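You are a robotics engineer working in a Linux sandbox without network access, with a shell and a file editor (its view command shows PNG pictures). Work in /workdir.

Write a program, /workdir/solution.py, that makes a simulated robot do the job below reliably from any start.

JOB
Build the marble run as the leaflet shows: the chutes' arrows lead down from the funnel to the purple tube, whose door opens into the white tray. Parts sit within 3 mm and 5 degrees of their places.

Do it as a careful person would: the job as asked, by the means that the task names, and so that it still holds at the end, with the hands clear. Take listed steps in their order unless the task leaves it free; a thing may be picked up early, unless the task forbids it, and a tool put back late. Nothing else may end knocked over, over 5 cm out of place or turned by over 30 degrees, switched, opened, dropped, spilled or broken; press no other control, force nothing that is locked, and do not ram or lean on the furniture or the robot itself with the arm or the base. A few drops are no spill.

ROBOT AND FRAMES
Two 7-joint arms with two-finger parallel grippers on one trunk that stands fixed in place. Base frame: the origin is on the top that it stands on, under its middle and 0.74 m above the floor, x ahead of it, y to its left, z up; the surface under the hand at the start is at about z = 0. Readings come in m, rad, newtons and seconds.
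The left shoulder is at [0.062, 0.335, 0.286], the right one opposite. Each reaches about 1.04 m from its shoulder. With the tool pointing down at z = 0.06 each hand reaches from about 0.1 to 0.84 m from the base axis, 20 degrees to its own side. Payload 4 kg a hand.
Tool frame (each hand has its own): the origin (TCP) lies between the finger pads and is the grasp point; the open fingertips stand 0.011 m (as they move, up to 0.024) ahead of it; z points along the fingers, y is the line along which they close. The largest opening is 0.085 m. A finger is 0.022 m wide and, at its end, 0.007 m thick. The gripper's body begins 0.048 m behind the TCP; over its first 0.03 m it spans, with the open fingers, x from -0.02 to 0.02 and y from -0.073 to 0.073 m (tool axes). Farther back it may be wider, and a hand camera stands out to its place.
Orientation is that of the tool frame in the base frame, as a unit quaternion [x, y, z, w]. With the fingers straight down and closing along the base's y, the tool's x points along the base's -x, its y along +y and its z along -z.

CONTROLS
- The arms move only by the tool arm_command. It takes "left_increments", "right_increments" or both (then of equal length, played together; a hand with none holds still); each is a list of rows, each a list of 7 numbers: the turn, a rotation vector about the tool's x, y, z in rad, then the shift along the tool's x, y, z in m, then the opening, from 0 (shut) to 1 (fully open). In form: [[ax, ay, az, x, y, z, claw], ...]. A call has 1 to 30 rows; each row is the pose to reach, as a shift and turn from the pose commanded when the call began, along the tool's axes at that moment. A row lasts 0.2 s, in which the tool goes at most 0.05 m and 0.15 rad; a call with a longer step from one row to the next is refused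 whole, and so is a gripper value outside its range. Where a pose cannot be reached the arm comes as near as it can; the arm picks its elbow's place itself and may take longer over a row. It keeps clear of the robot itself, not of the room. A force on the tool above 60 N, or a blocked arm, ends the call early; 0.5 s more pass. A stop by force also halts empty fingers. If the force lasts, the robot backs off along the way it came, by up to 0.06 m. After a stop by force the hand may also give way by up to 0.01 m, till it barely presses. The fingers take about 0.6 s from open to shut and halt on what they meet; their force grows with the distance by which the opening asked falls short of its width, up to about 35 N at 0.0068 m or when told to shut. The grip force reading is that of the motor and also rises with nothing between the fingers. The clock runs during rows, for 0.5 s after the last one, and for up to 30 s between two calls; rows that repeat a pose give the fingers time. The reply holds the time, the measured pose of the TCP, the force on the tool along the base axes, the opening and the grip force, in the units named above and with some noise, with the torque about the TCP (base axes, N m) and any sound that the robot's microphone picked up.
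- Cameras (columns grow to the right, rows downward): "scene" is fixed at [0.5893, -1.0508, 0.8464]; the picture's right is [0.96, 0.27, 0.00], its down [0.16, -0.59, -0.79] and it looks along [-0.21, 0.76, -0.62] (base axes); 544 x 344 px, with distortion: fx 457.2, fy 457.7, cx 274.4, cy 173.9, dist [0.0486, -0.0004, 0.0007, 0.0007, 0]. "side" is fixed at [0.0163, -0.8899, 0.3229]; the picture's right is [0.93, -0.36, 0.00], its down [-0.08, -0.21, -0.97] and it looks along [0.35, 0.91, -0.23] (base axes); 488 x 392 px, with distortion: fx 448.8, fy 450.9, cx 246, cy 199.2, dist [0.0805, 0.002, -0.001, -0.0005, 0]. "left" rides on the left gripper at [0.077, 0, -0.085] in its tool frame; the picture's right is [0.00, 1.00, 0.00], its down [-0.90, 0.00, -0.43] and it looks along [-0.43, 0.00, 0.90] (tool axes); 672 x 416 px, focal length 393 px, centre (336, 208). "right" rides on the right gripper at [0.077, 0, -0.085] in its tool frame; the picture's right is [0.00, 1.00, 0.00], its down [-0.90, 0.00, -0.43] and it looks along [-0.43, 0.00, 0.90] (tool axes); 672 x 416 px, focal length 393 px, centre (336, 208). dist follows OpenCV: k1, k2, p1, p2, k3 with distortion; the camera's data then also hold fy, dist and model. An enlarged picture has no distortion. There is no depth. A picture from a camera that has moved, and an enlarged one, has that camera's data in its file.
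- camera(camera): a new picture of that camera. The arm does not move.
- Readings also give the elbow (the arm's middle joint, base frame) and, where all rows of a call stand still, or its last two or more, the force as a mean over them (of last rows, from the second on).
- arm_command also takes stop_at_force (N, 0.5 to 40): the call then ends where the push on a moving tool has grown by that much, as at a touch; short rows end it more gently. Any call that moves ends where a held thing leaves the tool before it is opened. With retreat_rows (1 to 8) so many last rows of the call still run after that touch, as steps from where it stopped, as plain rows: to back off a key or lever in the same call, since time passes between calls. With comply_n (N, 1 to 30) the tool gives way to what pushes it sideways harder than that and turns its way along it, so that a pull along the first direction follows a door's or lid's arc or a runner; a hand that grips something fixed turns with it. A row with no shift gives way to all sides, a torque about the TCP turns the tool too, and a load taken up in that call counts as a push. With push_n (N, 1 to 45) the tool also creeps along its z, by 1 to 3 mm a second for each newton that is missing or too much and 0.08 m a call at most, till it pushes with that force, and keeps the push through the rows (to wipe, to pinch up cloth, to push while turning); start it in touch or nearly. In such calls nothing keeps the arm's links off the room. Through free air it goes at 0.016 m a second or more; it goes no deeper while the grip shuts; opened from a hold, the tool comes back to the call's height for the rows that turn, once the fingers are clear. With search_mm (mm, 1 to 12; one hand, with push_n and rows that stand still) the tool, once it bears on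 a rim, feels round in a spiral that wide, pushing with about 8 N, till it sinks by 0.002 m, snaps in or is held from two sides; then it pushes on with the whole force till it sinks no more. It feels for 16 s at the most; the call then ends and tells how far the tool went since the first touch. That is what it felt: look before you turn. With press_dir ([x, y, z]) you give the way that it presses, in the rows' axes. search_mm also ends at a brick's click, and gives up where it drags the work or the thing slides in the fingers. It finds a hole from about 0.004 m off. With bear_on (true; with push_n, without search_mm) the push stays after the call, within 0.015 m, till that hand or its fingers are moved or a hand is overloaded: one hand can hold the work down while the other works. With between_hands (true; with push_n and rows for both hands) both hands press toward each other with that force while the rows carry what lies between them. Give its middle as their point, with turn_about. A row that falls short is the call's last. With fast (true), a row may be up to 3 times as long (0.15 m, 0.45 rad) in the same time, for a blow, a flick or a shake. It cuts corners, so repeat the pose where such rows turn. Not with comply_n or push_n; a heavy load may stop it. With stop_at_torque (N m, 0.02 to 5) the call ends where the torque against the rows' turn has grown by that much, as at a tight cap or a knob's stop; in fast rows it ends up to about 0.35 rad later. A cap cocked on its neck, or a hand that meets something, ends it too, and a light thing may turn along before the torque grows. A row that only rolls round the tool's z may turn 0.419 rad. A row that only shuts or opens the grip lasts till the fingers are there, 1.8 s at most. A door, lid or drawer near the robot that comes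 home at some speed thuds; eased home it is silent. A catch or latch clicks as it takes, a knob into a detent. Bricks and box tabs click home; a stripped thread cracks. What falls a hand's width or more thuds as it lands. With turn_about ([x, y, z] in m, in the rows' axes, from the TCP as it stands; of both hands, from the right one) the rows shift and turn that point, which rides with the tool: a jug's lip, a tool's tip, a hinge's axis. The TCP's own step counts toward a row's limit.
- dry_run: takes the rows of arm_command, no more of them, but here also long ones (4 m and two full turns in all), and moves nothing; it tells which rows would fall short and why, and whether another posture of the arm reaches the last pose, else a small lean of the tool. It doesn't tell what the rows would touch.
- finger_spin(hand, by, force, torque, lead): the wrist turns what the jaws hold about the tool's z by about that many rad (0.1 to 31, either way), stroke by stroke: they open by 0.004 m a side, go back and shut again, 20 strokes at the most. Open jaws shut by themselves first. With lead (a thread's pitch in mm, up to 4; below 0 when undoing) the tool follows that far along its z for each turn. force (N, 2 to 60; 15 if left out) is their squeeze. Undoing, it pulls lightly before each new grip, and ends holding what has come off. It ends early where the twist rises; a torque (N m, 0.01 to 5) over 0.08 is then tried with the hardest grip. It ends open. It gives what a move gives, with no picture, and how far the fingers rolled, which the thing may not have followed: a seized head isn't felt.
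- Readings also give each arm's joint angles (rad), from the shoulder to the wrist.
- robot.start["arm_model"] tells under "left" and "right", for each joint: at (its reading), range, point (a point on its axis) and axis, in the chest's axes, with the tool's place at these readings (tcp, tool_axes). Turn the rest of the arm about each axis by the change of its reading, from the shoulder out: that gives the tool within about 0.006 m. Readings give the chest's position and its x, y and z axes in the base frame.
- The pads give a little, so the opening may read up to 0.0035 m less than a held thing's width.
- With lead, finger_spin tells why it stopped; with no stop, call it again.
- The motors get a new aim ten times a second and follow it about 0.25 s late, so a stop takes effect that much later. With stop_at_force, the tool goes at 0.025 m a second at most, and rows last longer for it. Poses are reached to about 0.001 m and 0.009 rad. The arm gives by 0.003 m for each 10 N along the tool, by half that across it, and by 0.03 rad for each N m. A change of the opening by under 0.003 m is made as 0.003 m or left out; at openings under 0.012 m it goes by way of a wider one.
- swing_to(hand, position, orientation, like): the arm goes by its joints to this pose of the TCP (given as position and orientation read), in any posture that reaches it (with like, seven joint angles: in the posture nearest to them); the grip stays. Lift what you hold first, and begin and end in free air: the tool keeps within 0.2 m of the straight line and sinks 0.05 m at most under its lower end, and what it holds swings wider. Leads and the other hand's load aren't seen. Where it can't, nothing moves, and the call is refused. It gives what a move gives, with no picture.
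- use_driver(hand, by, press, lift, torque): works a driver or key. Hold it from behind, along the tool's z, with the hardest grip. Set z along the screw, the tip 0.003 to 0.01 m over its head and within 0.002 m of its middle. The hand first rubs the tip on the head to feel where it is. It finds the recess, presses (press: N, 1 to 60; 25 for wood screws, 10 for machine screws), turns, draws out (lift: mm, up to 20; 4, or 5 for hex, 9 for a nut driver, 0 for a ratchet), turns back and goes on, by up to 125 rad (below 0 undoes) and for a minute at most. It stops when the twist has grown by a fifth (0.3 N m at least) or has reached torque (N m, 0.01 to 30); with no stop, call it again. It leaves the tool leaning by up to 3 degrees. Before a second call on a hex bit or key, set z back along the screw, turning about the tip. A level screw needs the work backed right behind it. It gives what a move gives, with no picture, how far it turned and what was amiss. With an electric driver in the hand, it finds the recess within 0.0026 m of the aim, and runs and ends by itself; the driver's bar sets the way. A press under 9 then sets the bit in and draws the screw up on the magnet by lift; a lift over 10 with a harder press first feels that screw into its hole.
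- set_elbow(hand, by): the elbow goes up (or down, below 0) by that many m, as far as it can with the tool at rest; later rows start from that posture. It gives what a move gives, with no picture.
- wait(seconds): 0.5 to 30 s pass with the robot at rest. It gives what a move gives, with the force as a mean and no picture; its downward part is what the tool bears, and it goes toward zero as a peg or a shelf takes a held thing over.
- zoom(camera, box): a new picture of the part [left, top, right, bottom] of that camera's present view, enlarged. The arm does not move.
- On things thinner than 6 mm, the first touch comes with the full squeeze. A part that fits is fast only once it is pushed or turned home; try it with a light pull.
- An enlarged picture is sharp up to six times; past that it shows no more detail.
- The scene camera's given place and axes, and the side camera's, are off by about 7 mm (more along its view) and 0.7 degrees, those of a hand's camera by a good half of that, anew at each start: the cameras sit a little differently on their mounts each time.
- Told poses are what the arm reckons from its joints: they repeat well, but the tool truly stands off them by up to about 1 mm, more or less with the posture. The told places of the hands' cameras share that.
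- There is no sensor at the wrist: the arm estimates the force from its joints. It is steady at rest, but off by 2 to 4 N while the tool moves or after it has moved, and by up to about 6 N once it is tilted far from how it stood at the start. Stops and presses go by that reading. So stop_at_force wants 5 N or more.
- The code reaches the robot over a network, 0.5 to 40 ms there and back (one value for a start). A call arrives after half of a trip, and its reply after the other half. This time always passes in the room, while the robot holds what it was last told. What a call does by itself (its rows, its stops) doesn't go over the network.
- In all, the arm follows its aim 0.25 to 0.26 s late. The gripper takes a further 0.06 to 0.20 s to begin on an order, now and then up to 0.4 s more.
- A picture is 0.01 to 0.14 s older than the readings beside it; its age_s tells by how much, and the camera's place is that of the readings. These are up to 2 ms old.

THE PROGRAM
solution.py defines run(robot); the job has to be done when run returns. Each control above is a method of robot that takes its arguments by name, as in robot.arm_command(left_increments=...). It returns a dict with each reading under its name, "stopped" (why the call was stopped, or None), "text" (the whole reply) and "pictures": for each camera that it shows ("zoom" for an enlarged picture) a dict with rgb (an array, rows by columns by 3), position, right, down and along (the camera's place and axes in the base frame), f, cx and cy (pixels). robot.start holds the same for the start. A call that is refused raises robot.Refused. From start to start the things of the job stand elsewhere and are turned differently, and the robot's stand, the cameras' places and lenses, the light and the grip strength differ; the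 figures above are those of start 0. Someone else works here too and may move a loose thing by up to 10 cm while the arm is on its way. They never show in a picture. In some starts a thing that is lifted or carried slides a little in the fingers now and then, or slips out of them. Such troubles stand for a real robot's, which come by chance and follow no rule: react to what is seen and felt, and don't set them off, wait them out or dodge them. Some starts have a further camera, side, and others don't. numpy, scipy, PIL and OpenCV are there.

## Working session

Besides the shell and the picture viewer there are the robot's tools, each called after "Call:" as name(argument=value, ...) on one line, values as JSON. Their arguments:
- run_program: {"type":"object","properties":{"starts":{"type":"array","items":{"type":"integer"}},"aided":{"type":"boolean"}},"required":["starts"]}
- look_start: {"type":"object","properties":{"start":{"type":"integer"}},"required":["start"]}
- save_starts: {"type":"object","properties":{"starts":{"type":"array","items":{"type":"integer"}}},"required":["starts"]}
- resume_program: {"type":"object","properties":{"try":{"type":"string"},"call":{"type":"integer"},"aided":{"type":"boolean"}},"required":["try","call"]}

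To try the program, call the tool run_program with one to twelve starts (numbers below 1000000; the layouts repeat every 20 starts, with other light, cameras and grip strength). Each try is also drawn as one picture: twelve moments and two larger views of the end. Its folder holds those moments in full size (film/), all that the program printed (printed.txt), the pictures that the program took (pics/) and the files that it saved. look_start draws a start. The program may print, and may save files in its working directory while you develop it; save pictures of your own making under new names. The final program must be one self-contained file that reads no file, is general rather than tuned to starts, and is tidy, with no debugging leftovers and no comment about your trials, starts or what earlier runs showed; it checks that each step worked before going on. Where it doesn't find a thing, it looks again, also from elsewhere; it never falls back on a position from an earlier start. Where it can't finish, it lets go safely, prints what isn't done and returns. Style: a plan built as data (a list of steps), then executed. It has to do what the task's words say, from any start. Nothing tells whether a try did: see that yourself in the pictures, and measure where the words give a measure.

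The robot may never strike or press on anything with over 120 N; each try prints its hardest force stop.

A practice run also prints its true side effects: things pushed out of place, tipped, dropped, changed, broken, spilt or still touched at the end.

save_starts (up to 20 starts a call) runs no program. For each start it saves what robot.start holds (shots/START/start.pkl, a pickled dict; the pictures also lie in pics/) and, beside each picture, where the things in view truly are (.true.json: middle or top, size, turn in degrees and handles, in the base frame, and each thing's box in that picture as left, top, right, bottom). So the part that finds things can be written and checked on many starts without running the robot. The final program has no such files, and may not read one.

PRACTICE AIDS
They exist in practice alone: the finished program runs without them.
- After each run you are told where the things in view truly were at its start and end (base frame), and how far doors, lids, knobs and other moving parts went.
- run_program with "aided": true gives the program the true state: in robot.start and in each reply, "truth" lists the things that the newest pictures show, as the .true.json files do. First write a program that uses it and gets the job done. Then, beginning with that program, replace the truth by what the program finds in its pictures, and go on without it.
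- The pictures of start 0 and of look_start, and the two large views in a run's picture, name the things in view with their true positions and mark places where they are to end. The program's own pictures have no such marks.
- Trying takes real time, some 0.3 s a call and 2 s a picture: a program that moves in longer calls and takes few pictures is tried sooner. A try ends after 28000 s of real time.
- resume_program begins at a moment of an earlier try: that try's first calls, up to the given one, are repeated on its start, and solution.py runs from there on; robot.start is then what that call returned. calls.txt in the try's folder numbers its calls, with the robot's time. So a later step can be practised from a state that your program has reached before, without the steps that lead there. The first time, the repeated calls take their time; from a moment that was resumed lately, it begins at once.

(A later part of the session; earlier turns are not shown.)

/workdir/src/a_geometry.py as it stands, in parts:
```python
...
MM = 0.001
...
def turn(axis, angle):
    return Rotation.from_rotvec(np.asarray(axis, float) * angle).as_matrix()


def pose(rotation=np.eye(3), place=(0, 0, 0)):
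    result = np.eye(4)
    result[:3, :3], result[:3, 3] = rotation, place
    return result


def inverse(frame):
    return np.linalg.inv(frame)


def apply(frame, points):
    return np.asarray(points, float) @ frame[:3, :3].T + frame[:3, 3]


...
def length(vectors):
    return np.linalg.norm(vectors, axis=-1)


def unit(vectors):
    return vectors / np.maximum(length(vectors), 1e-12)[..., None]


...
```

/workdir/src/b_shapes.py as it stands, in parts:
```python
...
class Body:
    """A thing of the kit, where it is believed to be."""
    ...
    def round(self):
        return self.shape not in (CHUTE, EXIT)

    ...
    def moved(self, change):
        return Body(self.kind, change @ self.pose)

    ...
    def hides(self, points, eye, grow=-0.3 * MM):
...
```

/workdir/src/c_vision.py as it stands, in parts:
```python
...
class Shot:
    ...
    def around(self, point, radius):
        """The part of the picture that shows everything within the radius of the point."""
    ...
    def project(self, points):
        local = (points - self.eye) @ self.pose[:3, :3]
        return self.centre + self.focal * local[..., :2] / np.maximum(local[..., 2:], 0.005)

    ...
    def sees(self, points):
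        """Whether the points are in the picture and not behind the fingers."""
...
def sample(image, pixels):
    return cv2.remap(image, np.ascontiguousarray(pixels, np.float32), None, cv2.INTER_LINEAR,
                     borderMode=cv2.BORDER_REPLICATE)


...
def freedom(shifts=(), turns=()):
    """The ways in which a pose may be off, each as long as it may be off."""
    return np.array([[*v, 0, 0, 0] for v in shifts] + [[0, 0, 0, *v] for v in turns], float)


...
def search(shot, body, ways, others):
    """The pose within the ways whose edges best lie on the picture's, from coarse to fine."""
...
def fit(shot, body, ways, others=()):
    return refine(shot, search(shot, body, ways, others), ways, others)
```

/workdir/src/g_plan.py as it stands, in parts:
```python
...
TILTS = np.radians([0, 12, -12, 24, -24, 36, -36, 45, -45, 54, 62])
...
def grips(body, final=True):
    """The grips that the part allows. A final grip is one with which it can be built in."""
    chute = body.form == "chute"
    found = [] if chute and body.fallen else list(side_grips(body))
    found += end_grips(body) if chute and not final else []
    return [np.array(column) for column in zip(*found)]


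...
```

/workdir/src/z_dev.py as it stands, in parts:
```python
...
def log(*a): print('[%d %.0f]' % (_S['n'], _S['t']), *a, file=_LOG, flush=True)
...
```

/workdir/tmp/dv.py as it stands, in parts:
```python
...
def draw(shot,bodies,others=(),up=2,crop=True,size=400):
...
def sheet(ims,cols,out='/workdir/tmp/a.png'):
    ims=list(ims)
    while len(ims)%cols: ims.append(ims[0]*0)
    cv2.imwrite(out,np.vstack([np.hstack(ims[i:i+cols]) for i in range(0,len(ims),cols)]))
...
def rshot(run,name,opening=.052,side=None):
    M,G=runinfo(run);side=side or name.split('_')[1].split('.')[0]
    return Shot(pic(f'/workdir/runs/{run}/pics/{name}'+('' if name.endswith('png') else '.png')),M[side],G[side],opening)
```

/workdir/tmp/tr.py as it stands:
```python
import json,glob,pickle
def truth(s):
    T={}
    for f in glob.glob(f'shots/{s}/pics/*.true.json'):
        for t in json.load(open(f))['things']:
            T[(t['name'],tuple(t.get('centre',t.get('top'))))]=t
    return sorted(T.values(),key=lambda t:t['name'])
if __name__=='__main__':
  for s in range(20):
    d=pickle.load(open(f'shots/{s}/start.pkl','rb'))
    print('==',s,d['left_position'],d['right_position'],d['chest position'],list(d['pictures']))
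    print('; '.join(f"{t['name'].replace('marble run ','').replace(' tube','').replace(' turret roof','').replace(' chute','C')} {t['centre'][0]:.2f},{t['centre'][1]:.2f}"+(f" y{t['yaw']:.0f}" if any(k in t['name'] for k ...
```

View /workdir/tmp/a.png

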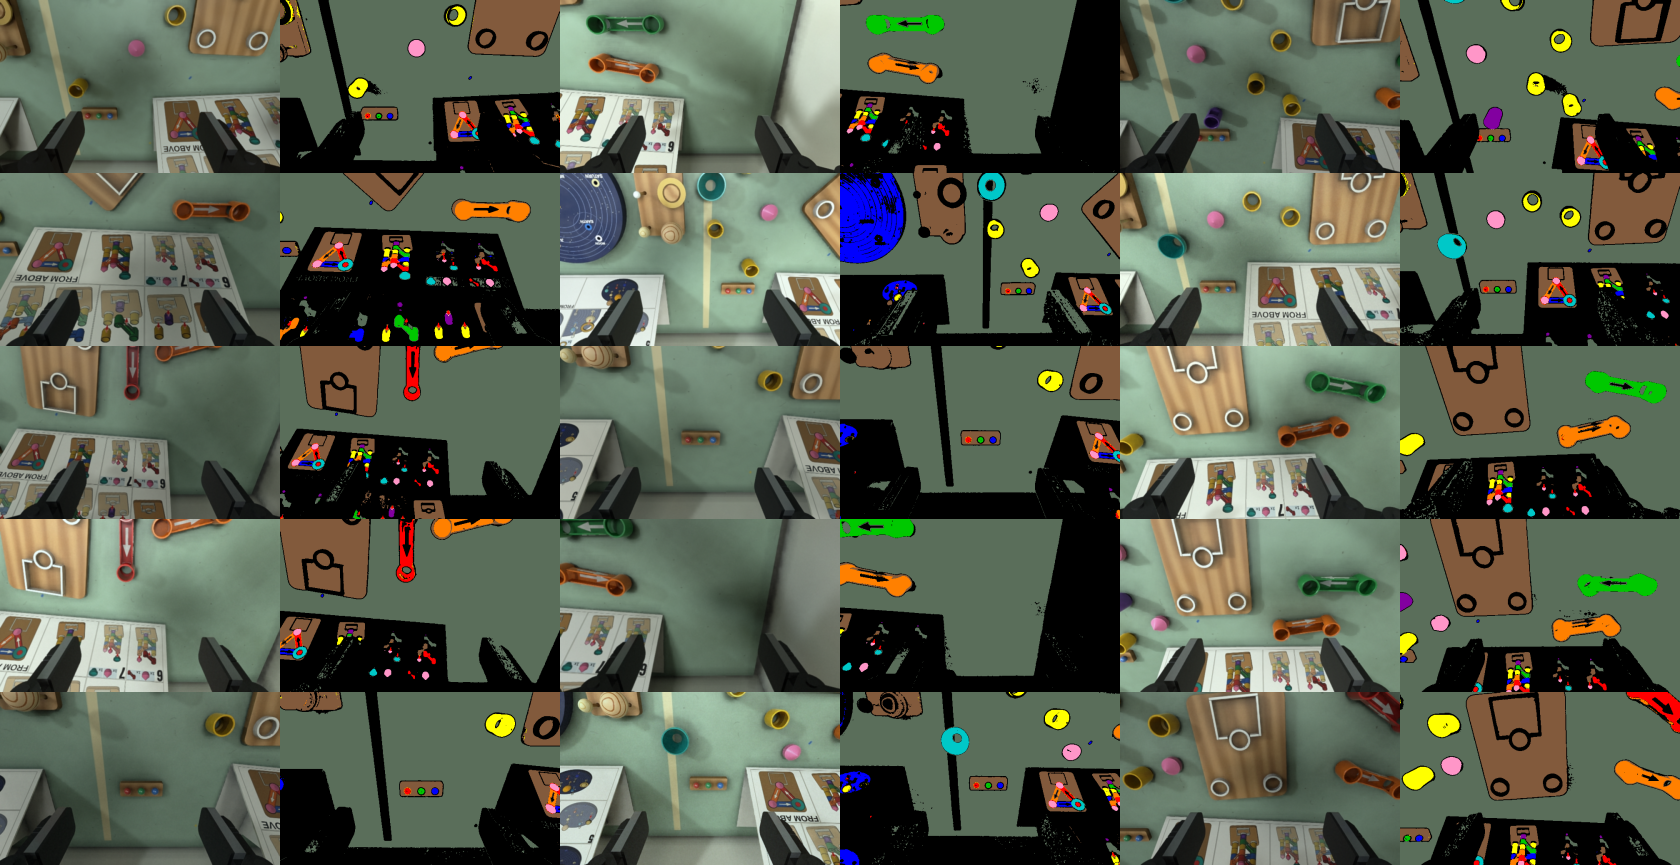

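```bash
cd /workdir && ls runs/018_start17/pics | grep png | tr '\n' ' '; cat > tmp/ih.py <<'E'
from dv import *
def shot_of(run,n,side,opening):
    f=glob.glob(f'/workdir/runs/{run}/pics/{n:03d}_*.png')[0];return rshot(run,f.split('/')[-1],opening,side)
def nominal(kind,tilt,flip=0):
    b=Body(kind,np.eye(4));tools,_,_=grips(b);i=int(np.argmin(abs(np.degrees(TILTS)-tilt)))+flip*len(TILTS)
    return b.moved(inverse(tools[i]))
if __name__=='__main__':
    ims=[]
    for n,kind,tilt,flip in [(124,'green chute',0,0),(126,'green chute',0,0),(128,'green chute',0,0),(219,'orange chute',-12,1),(221,'orange chute',-12,1),(297,'red chute',-12,1)]:
        sh=shot_of('018_start17',n,'left',.026);b=nominal(kind,tilt,flip).moved(sh.tool)
        ims.append(cv2.resize(draw(sh,[b],crop=False),(840,520),interpolation=cv2.INTER_AREA))
    sheet(ims,2)
E
cd tmp && python3 ih.py
```

```text
000_left.png 000_right.png 000_scene.png 000_side.png 008_left.png 010_left.png 012_left.png 016_right.png 018_right.png 020_right.png 025_zoom.png 028_zoom.png 031_zoom.png 039_zoom.png 041_zoom.png 045_zoom.png 049_zoom.png 053_zoom.png 059_zoom.png 062_zoom.png 065_left.png 067_left.png 073_zoom.png 075_zoom.png 078_zoom.png 085_zoom.png 087_zoom.png 089_left.png 092_left.png 098_zoom.png 100_zoom.png 102_zoom.png 109_zoom.png 111_zoom.png 114_left.png 116_left.png 122_zoom.png 124_zoom.png 126_zoom.png 134_zoom.png 136_zoom.png 139_left.png 142_left.png 148_zoom.png 150_zoom.png 152_zoom.png 162_zoom.png 164_zoom.png 166_left.png 168_left.png 174_zoom.png 176_zoom.png 178_zoom.png 185_zoom.png 187_zoom.png 189_left.png 192_left.png 197_zoom.png 199_zoom.png 202_zoom.png 208_zoom.png 210_zoom.png 216_right.png 218_right.png 224_zoom.png 226_zoom.png 228_zoom.png 234_zoom.png 236_zoom.png 243_left.png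 245_left.png 250_zoom.png 253_zoom.png 255_zoom.png 261_zoom.png 263_zoom.png 265_left.png 268_left.png 277_left.png 279_left.png 281_left.png 284_left.png 290_zoom.png 292_zoom.png 294_zoom.png 300_zoom.png 302_zoom.png 305_left.png 307_left.png 312_zoom.png 314_zoom.png 316_zoom.png 322_zoom.png 325_zoom.png 327_left.png 329_left.png 335_zoom.png 337_zoom.png 339_zoom.png 346_zoom.png 348_zoom.png 351_left.png 354_left.png 359_zoom.png 361_zoom.png 364_zoom.png 370_zoom.png 372_zoom.png 375_left.png 377_left.png 387_left.png 390_right.png 395_right.png 402_zoom.png 410_left.png 413_left.png 421_zoom.png 427_left.png 429_left.png 435_zoom.png 437_zoom.png 439_zoom.png 445_zoom.png 447_zoom.png 449_zoom.png 451_zoom.png 453_zoom.png 455_zoom.png Traceback (most recent call last):
  File "/workdir/tmp/ih.py", line 10, in <module>
    sh=shot_of('018_start17',n,'left',.026);b=nominal(kind,tilt,flip).moved(sh.tool)
  File "/workdir/tmp/ih.py", line 3, in shot_of
    f=glob.glob(f'/workdir/runs/{run}/pics/{n:03d}_*.png')[0];return rshot(run,f.split('/')[-1],opening,side)
      ~~~~~~~~~~~~~~~~~~~~~~~~~~~~~~~~~~~~~~~~~~~~~~~~~~~~^^^
IndexError: list index out of range
```

View /workdir/tmp/a.png

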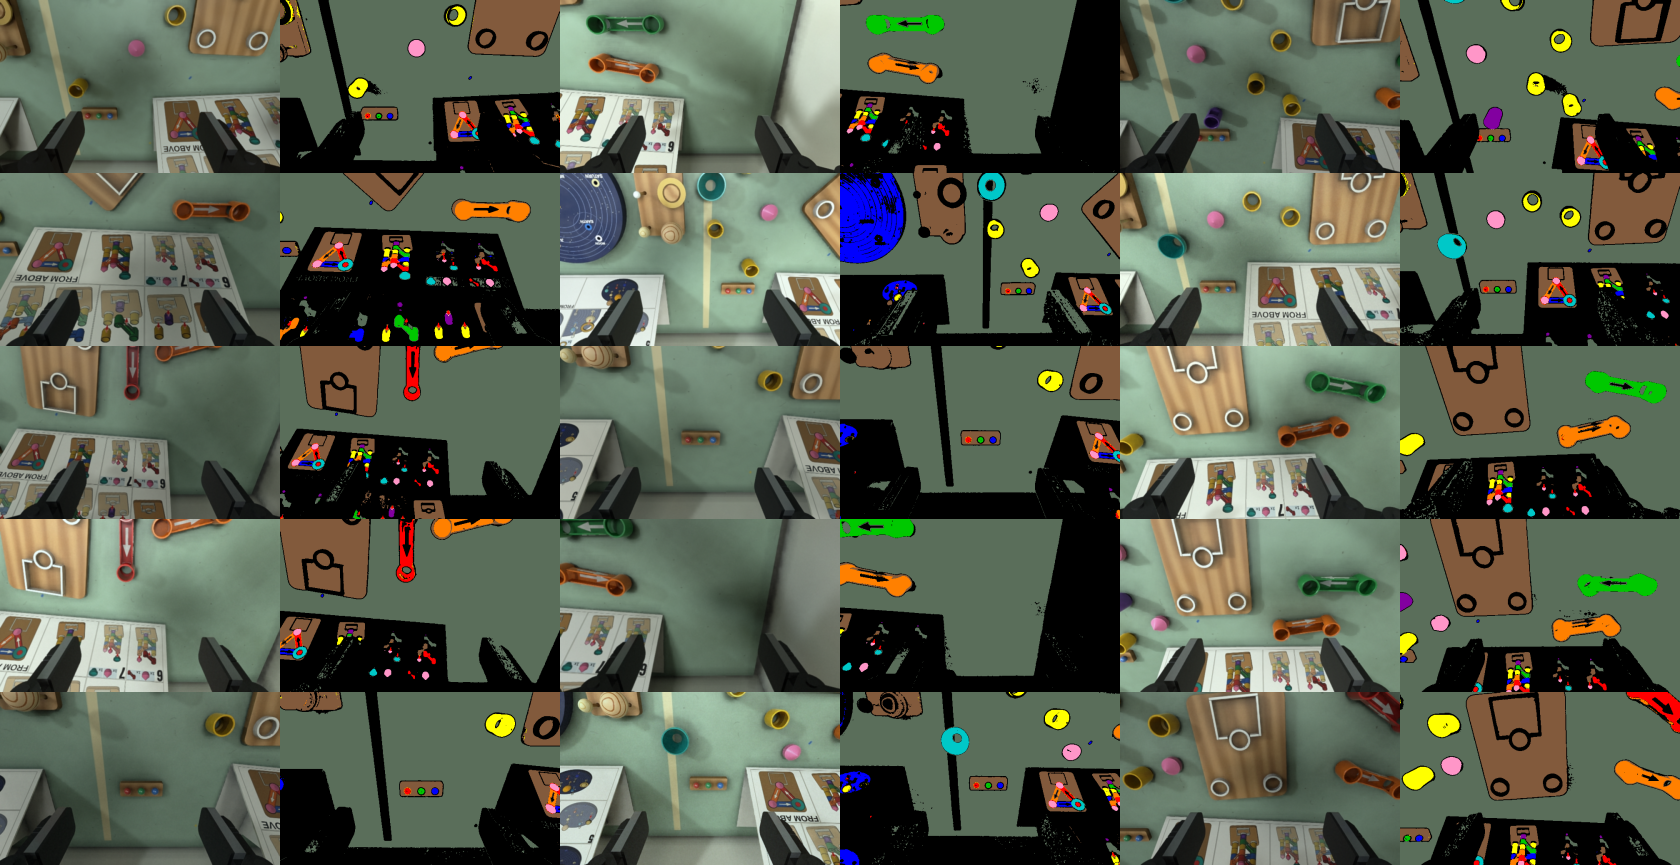

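```bash
cd /workdir/tmp && sed -i "s/\[(124,.*\]:/[(148,'green chute',0,0),(152,'green chute',0,0),(255,'orange chute',-12,1),(335,'red chute',-12,1)]:/" ih.py && python3 ih.py && echo ok
```

```text
ok
```

View /workdir/tmp/a.png

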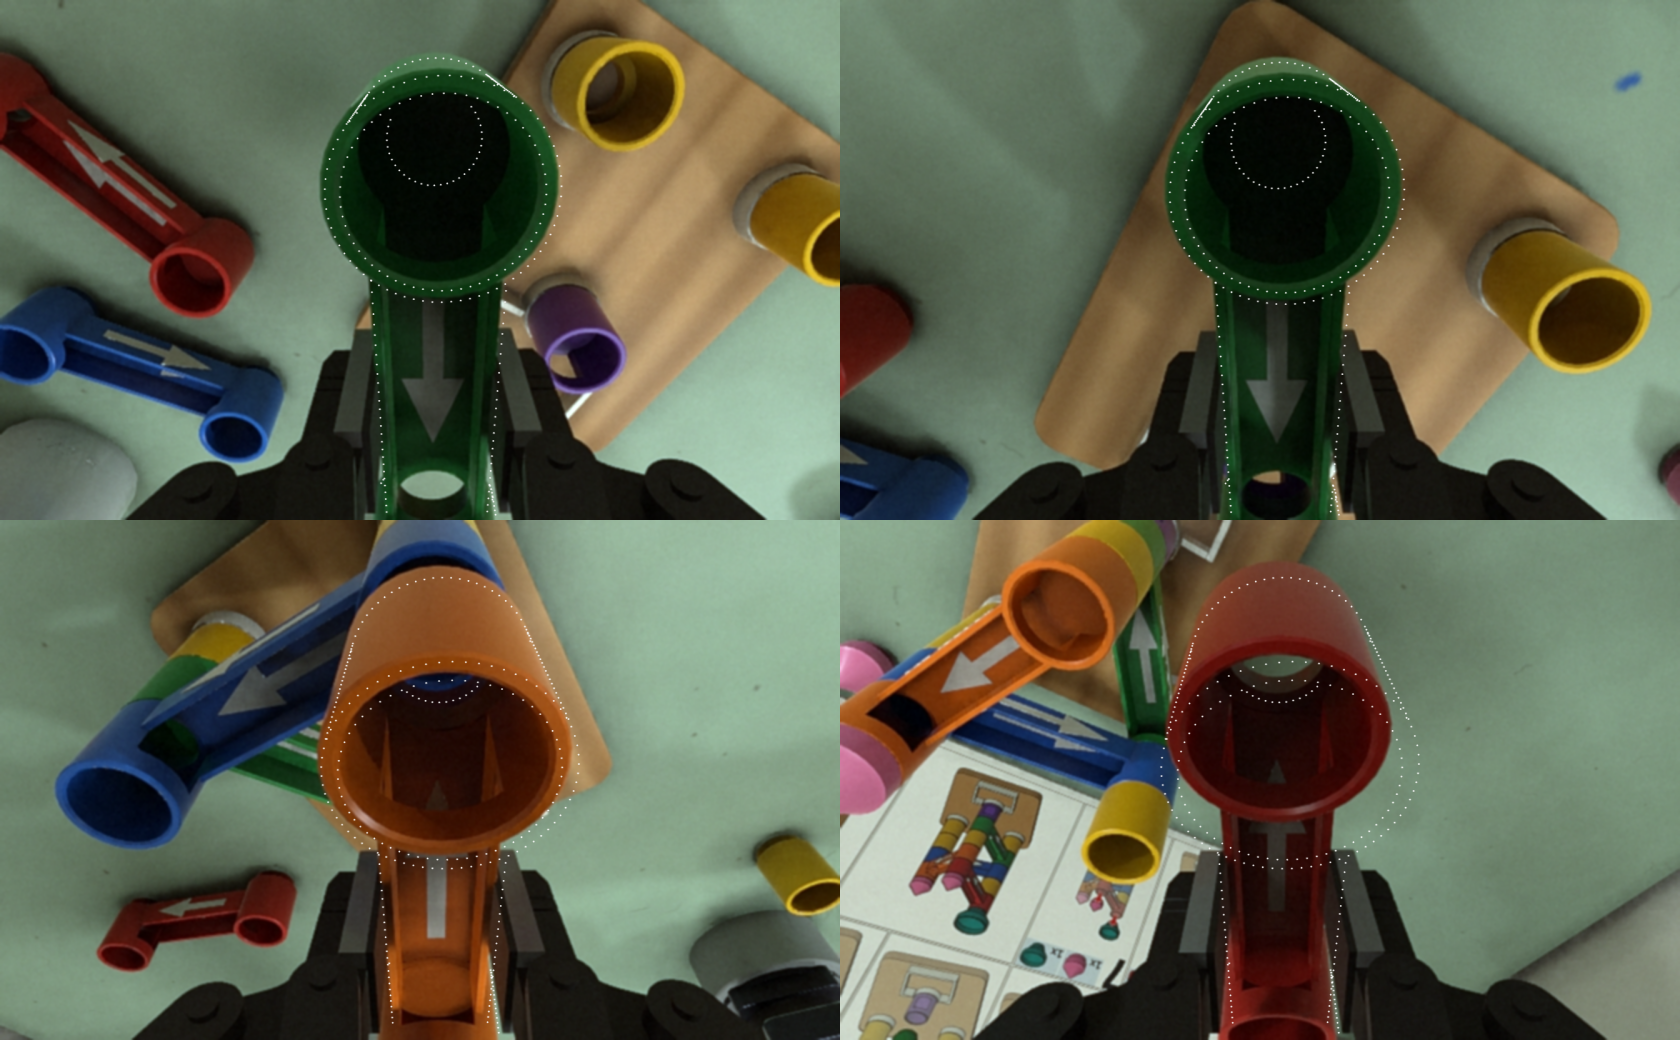

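```bash
cd /workdir && cat runs/018_start17/pics/148_zoom.json; echo; sed -n 120,130p runs/018_start17/calls.txt | cut -c1-200; wc -l runs/018_start17/calls.txt
```

```text
{"position": [0.4143, 0.2549, 0.2403], "right": [0.5028, -0.8644, -0.0016], "down": [-0.7761, -0.4523, 0.4393], "along": [-0.3805, -0.2196, -0.8983], "f": 397.2, "cx": 332.7, "cy": 206.0, "age_s": 0.031}
120 201.6 s arm_command
121 202.7 s arm_command
122 204.0 s arm_command
123 206.6 s arm_command
124 206.6 s zoom
125 208.9 s arm_command
126 208.9 s zoom
127 211.0 s arm_command
128 211.0 s zoom
129 212.7 s arm_command
130 213.8 s arm_command
416 runs/018_start17/calls.txt
```

```bash
cd /workdir/tmp && cat > ih.py <<'E'
from dv import *
@functools.lru_cache
def picmap(run):
    ns=[int(l.split()[0]) for l in open(f'/workdir/runs/{run}/calls.txt') if l.split()[3] in('zoom','camera')]
    fs=sorted(f.split('/')[-1] for f in glob.glob(f'/workdir/runs/{run}/pics/*.png') if '/000_' not in f)
    assert len(ns)==len(fs),(run,len(ns),len(fs));return dict(zip(ns,fs))
def shot_of(run,n,side,opening): return rshot(run,picmap(run)[n],opening,side)
def nominal(kind,tilt,flip=0):
    b=Body(kind,np.eye(4));tools,_,_=grips(b);i=int(np.argmin(abs(np.degrees(TILTS)-tilt)))+flip*len(TILTS)
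    return b.moved(inverse(tools[i]))
def episodes(run):
    """per pick: dict(kind, side, tilt, yaw, body, look=[n..], held=[n..])"""
    out=[];insp=None
    for l in open(f'/workdir/runs/{run}/log.txt'):
        if l[0]!='[': continue
        n=int(l[1:].split()[0])
        m=re.search(r"inspect (\w+) .*-> \('(\w+ \w+) \[(.*?)\] yaw (\S+) lean (\S+)'",l)
        if m: insp=(n,m)
        m=re.search(r'pick (\w+) cost \S+ yaw (\S+) tilt (\S+)',l)
        if m and insp:
            i=insp[1];p=np.array(i[3].split(),float)*MM
            out.append(dict(run=run,kind=i[2],side=m[1],iside=i[1],yaw=float(m[2]),tilt=float(m[3]),lean=float(i[5]),byaw=float(i[4]),place=(*p[:2],0),look=[insp[0],n],held=[],w=0));insp=None
            out[-1]['flip']=int(np.cos(np.radians(float(m[2])-float(i[4])))>0)
        elif m: out.append(dict(kind='none none',held=[],w=0))
        if 'picked w' in l: out[-1]['w']=float(l.split()[-1])
        if '  load ' in l: out[-1]['held'].append(n)
    return out
RUNS=[r.split('/')[-1] for r in sorted(glob.glob('/workdir/runs/*')) if int(r.split('/')[-1][:3]) >=12]
if __name__=='__main__':
    ims=[]
    E=[e for r in RUNS for e in episodes(r) if 'chute' in e['kind'] and abs(e['w']-.026)<.002];print(len(E))
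    for e in E: print(e['run'],e['kind'],e['side'],e['tilt'],e['flip'],e['look'],e['held'])
E
python3 ih.py
```

```text
34
012_start1 green chute left 0.0 0 [110, 110] [118, 120, 122]
012_start1 blue chute left -24.0 1 [148, 148] [156, 158, 160]
012_start1 orange chute left 0.0 1 [189, 189] [195, 197, 199]
012_start1 red chute left -12.0 0 [243, 243] [250, 252, 254]
012_start11 green chute left -12.0 0 [117, 117] [123, 125, 127]
012_start11 blue chute left -24.0 0 [152, 152] [158, 160, 162]
012_start11 orange chute left 0.0 1 [189, 189] [195, 197, 199]
012_start11 red chute left -24.0 0 [245, 245] [251, 253, 255]
012_start2 green chute left 0.0 1 [137, 137] [144, 146, 148]
012_start2 blue chute left -24.0 1 [175, 175] [181, 183, 185]
012_start2 orange chute left 0.0 0 [212, 212] [220, 222, 224]
012_start2 red chute right 0.0 0 [282, 282] [290, 292, 294]
013_start15 green chute left 24.0 1 [162, 164] [169, 171, 173]
013_start15 blue chute left 0.0 0 [221, 223] [229, 231, 233]
013_start15 orange chute left 0.0 1 [297, 300] [306, 308, 310]
013_start15 red chute left -24.0 0 [365, 368] [373, 375, 377]
018_start17 green chute left 0.0 0 [116, 119] [124, 126, 128]
018_start17 blue chute left -45.0 1 [161, 163] [168, 170, 172]
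018_start17 orange chute left -12.0 1 [210, 212] [217, 219, 221]
018_start17 red chute left -12.0 1 [289, 291] [297, 299, 301]
018_start65 green chute left -12.0 0 [126, 129] [134, 136, 138]
018_start65 blue chute left 0.0 0 [186, 188] [193, 195, 197]
018_start65 orange chute left 0.0 1 [232, 235] [240, 242, 244]
018_start65 red chute right 0.0 0 [298, 300] [305]
018_start65 red chute left 0.0 1 [313, 315] [320, 322, 324]
018_start66 green chute left -24.0 1 [131, 134] [139, 141, 143]
018_start66 blue chute left -12.0 1 [206, 208] [213, 215, 217]
018_start66 orange chute left 0.0 0 [248, 250] [255, 257, 259]
018_start66 red chute left -24.0 1 [312, 314] [319, 321, 323]
018_start89 green chute left 0.0 1 [124, 127] [136, 138, 140]
018_start89 blue chute left -36.0 1 [175, 178] [183]
018_start89 blue chute right 0.0 0 [191, 193] [198, 200, 202]
018_start89 orange chute left 0.0 0 [236, 238] [244, 246, 248]
018_start89 red chute right 0.0 1 [302, 304] [309, 311, 313]
```

```bash
cd /workdir/tmp && cat > cm.py <<'E'
from ih import *
E=[e for r in RUNS for e in episodes(r) if 'chute' in e['kind'] and abs(e['w']-.026)<.002]
D=[]
for e in E:
    for n,side in set(zip(e['look'],(e['iside'],e['side']))):
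        sh=shot_of(e['run'],n,side,.038);b=Body(e['kind'],pose(turn(Z,np.radians(e['byaw'])),e['place']))
        b,s=fit(sh,b,freedom([X*.002,Y*.002,Z*.001],[Z*.02]));D.append((sh.around(b.middle,.085),b,s,e['run'],n))
if __name__=='__main__':
    print([round(d[2],2) for d in D])
    ims=[]
    for d in [d for d in D if d[1].colour=='orange'][:3]+[d for d in D if d[1].colour=='blue'][:3]:
        ims.append(draw(d[0],[d[1]],up=3,size=560))
    sheet(ims,3)
E
python3 cm.py
```

```text
[0.79, 0.86, 0.94, 0.77, 0.81, 0.84, 0.9, 0.87, 0.9, 0.89, 0.83, 0.81, 0.84, 0.82, 0.87, 0.82, 0.91, 0.86, 0.83, 0.8, 0.84, 0.83, 0.86, 0.79, 0.91, 0.89, 0.89, 0.91, 0.78, 0.9, 0.82, 0.77, 0.86, 0.87, 0.81, 0.84, 0.84, 0.81, 0.84, 0.85, 0.87, 0.89, 0.88, 0.82, 0.88, 0.9, 0.84, 0.85, 0.83, 0.86, 0.82, 0.82, 0.85, 0.84, 0.91, 0.91]
```

View /workdir/tmp/a.png

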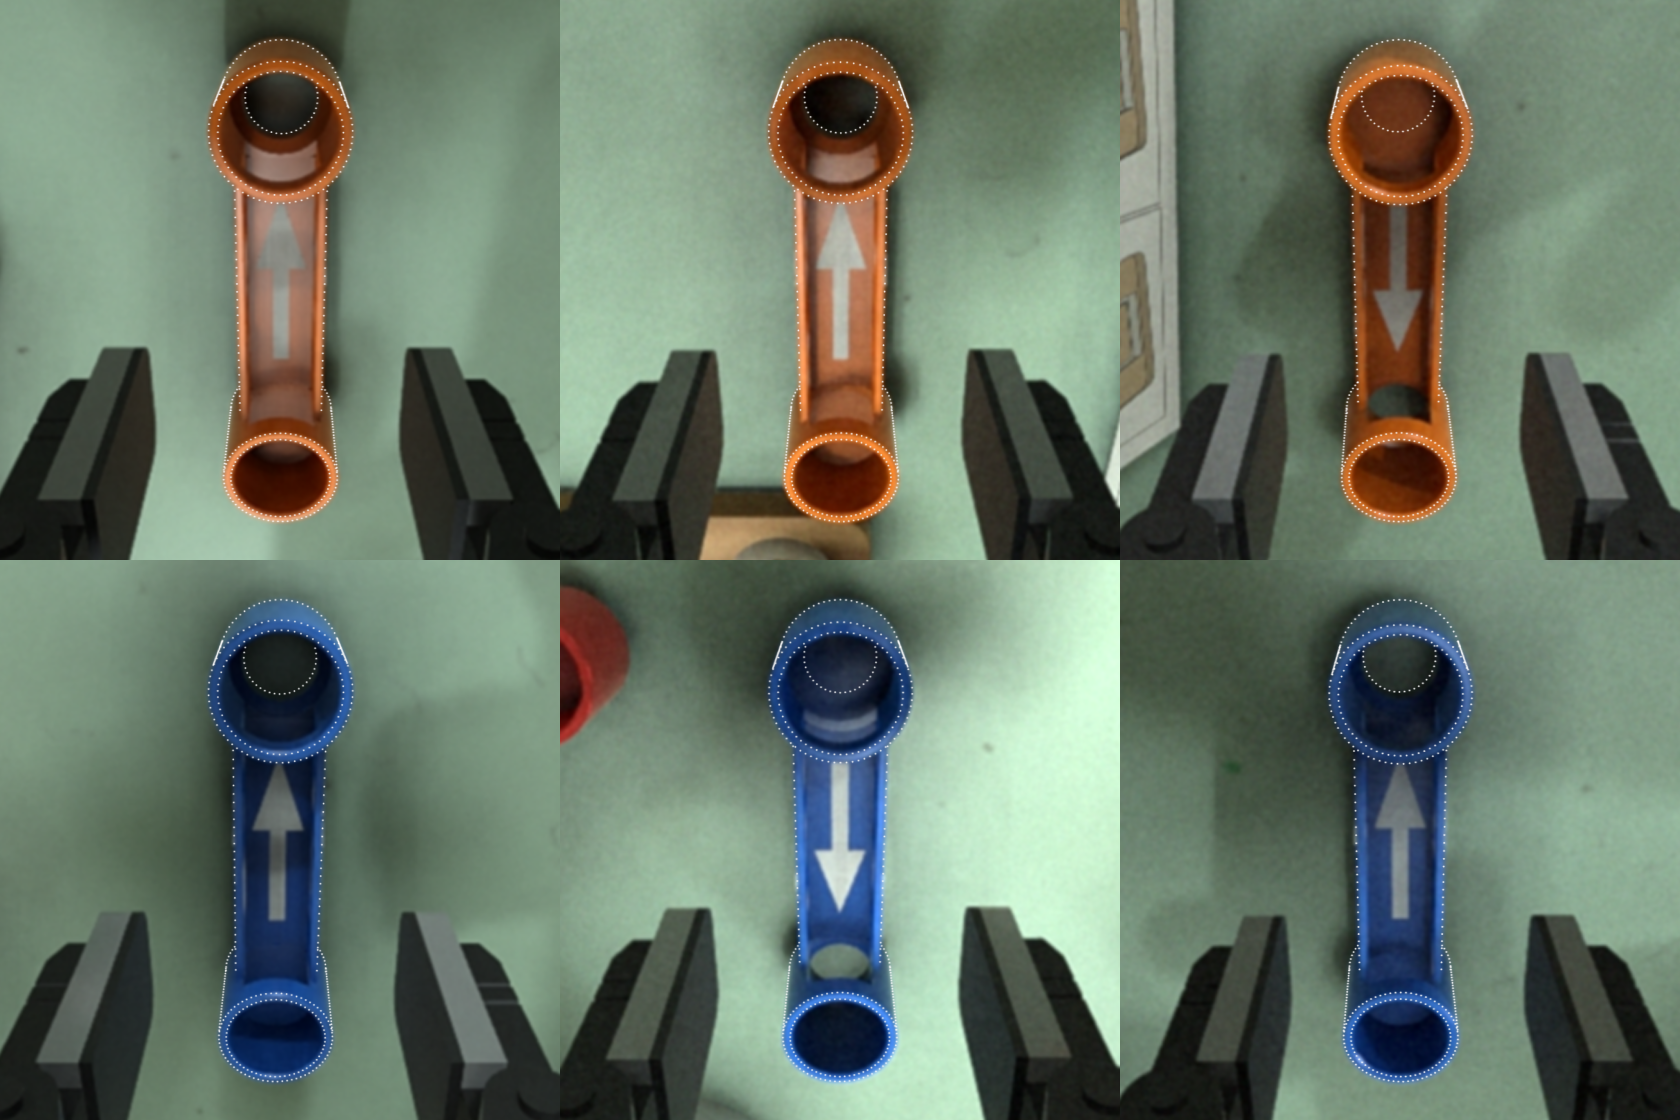

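```bash
cd /workdir/tmp && cat > cm2.py <<'E'
from cm import *
def lines(v):
    tail,neck,tip,s,h,z0,sl=v
    P=[(tail,-s),(neck,-s),(neck,-h),(tip,0),(neck,h),(neck,s),(tail,s),(tail,-s)]
    P=np.array([(x,y,z0+sl*x/100) for x,y in P])*MM
    pts=np.vstack([np.linspace(a,b,9)[2:-2] for a,b in zip(P,P[1:])]);tan=np.repeat(unit(np.diff(P,axis=0)),5,0)
    return pts,tan
v=np.array([-28,4,28,2.7,7.7,14,-5.5])
for it in range(4):
    obs=[]
    for sh,b,*_ in D:
        p,t=lines(v);P=apply(b.pose,p);ok=sh.sees(P)&~b.hides(P,sh.eye,.001)
        px=sh.project(P);nr=unit(sh.project(apply(b.pose,p+t*1e-4))-px)[:,::-1]*(1,-1)
        o=np.linspace(-1,1,61)*(5 if it==0 else 2.5);L=px[:,None]+o[:,None]*nr[:,None]
        st=length(sample(sh.rgb,L+.7*nr[:,None])-sample(sh.rgb,L-.7*nr[:,None]))
        obs.append((sh,b,ok&(st.max(1)>8),px+nr*o[st.argmax(1)][:,None],nr))
    def res(v):
        p,_=lines(v);return np.concatenate([((sh.project(apply(b.pose,p))-q)*nr).sum(1)[ok] for sh,b,ok,q,nr in obs])
    r=least_squares(res,v,loss='soft_l1',f_scale=.3);v=r.x;print(v,np.median(abs(r.fun)),len(r.fun))
E
python3 cm2.py
```

```text
[-28.31   3.93  28.3    2.61   8.16  14.18  -6.73] 0.16210676164117427 1746
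[-28.31   3.92  28.3    2.61   8.17  14.18  -6.72] 0.16489764857325812 1740
[-28.31   3.93  28.25   2.61   8.18  14.18  -6.74] 0.16682143088164686 1741
[-28.32   3.93  28.28   2.61   8.17  14.18  -6.68] 0.16658260527914495 1741
```

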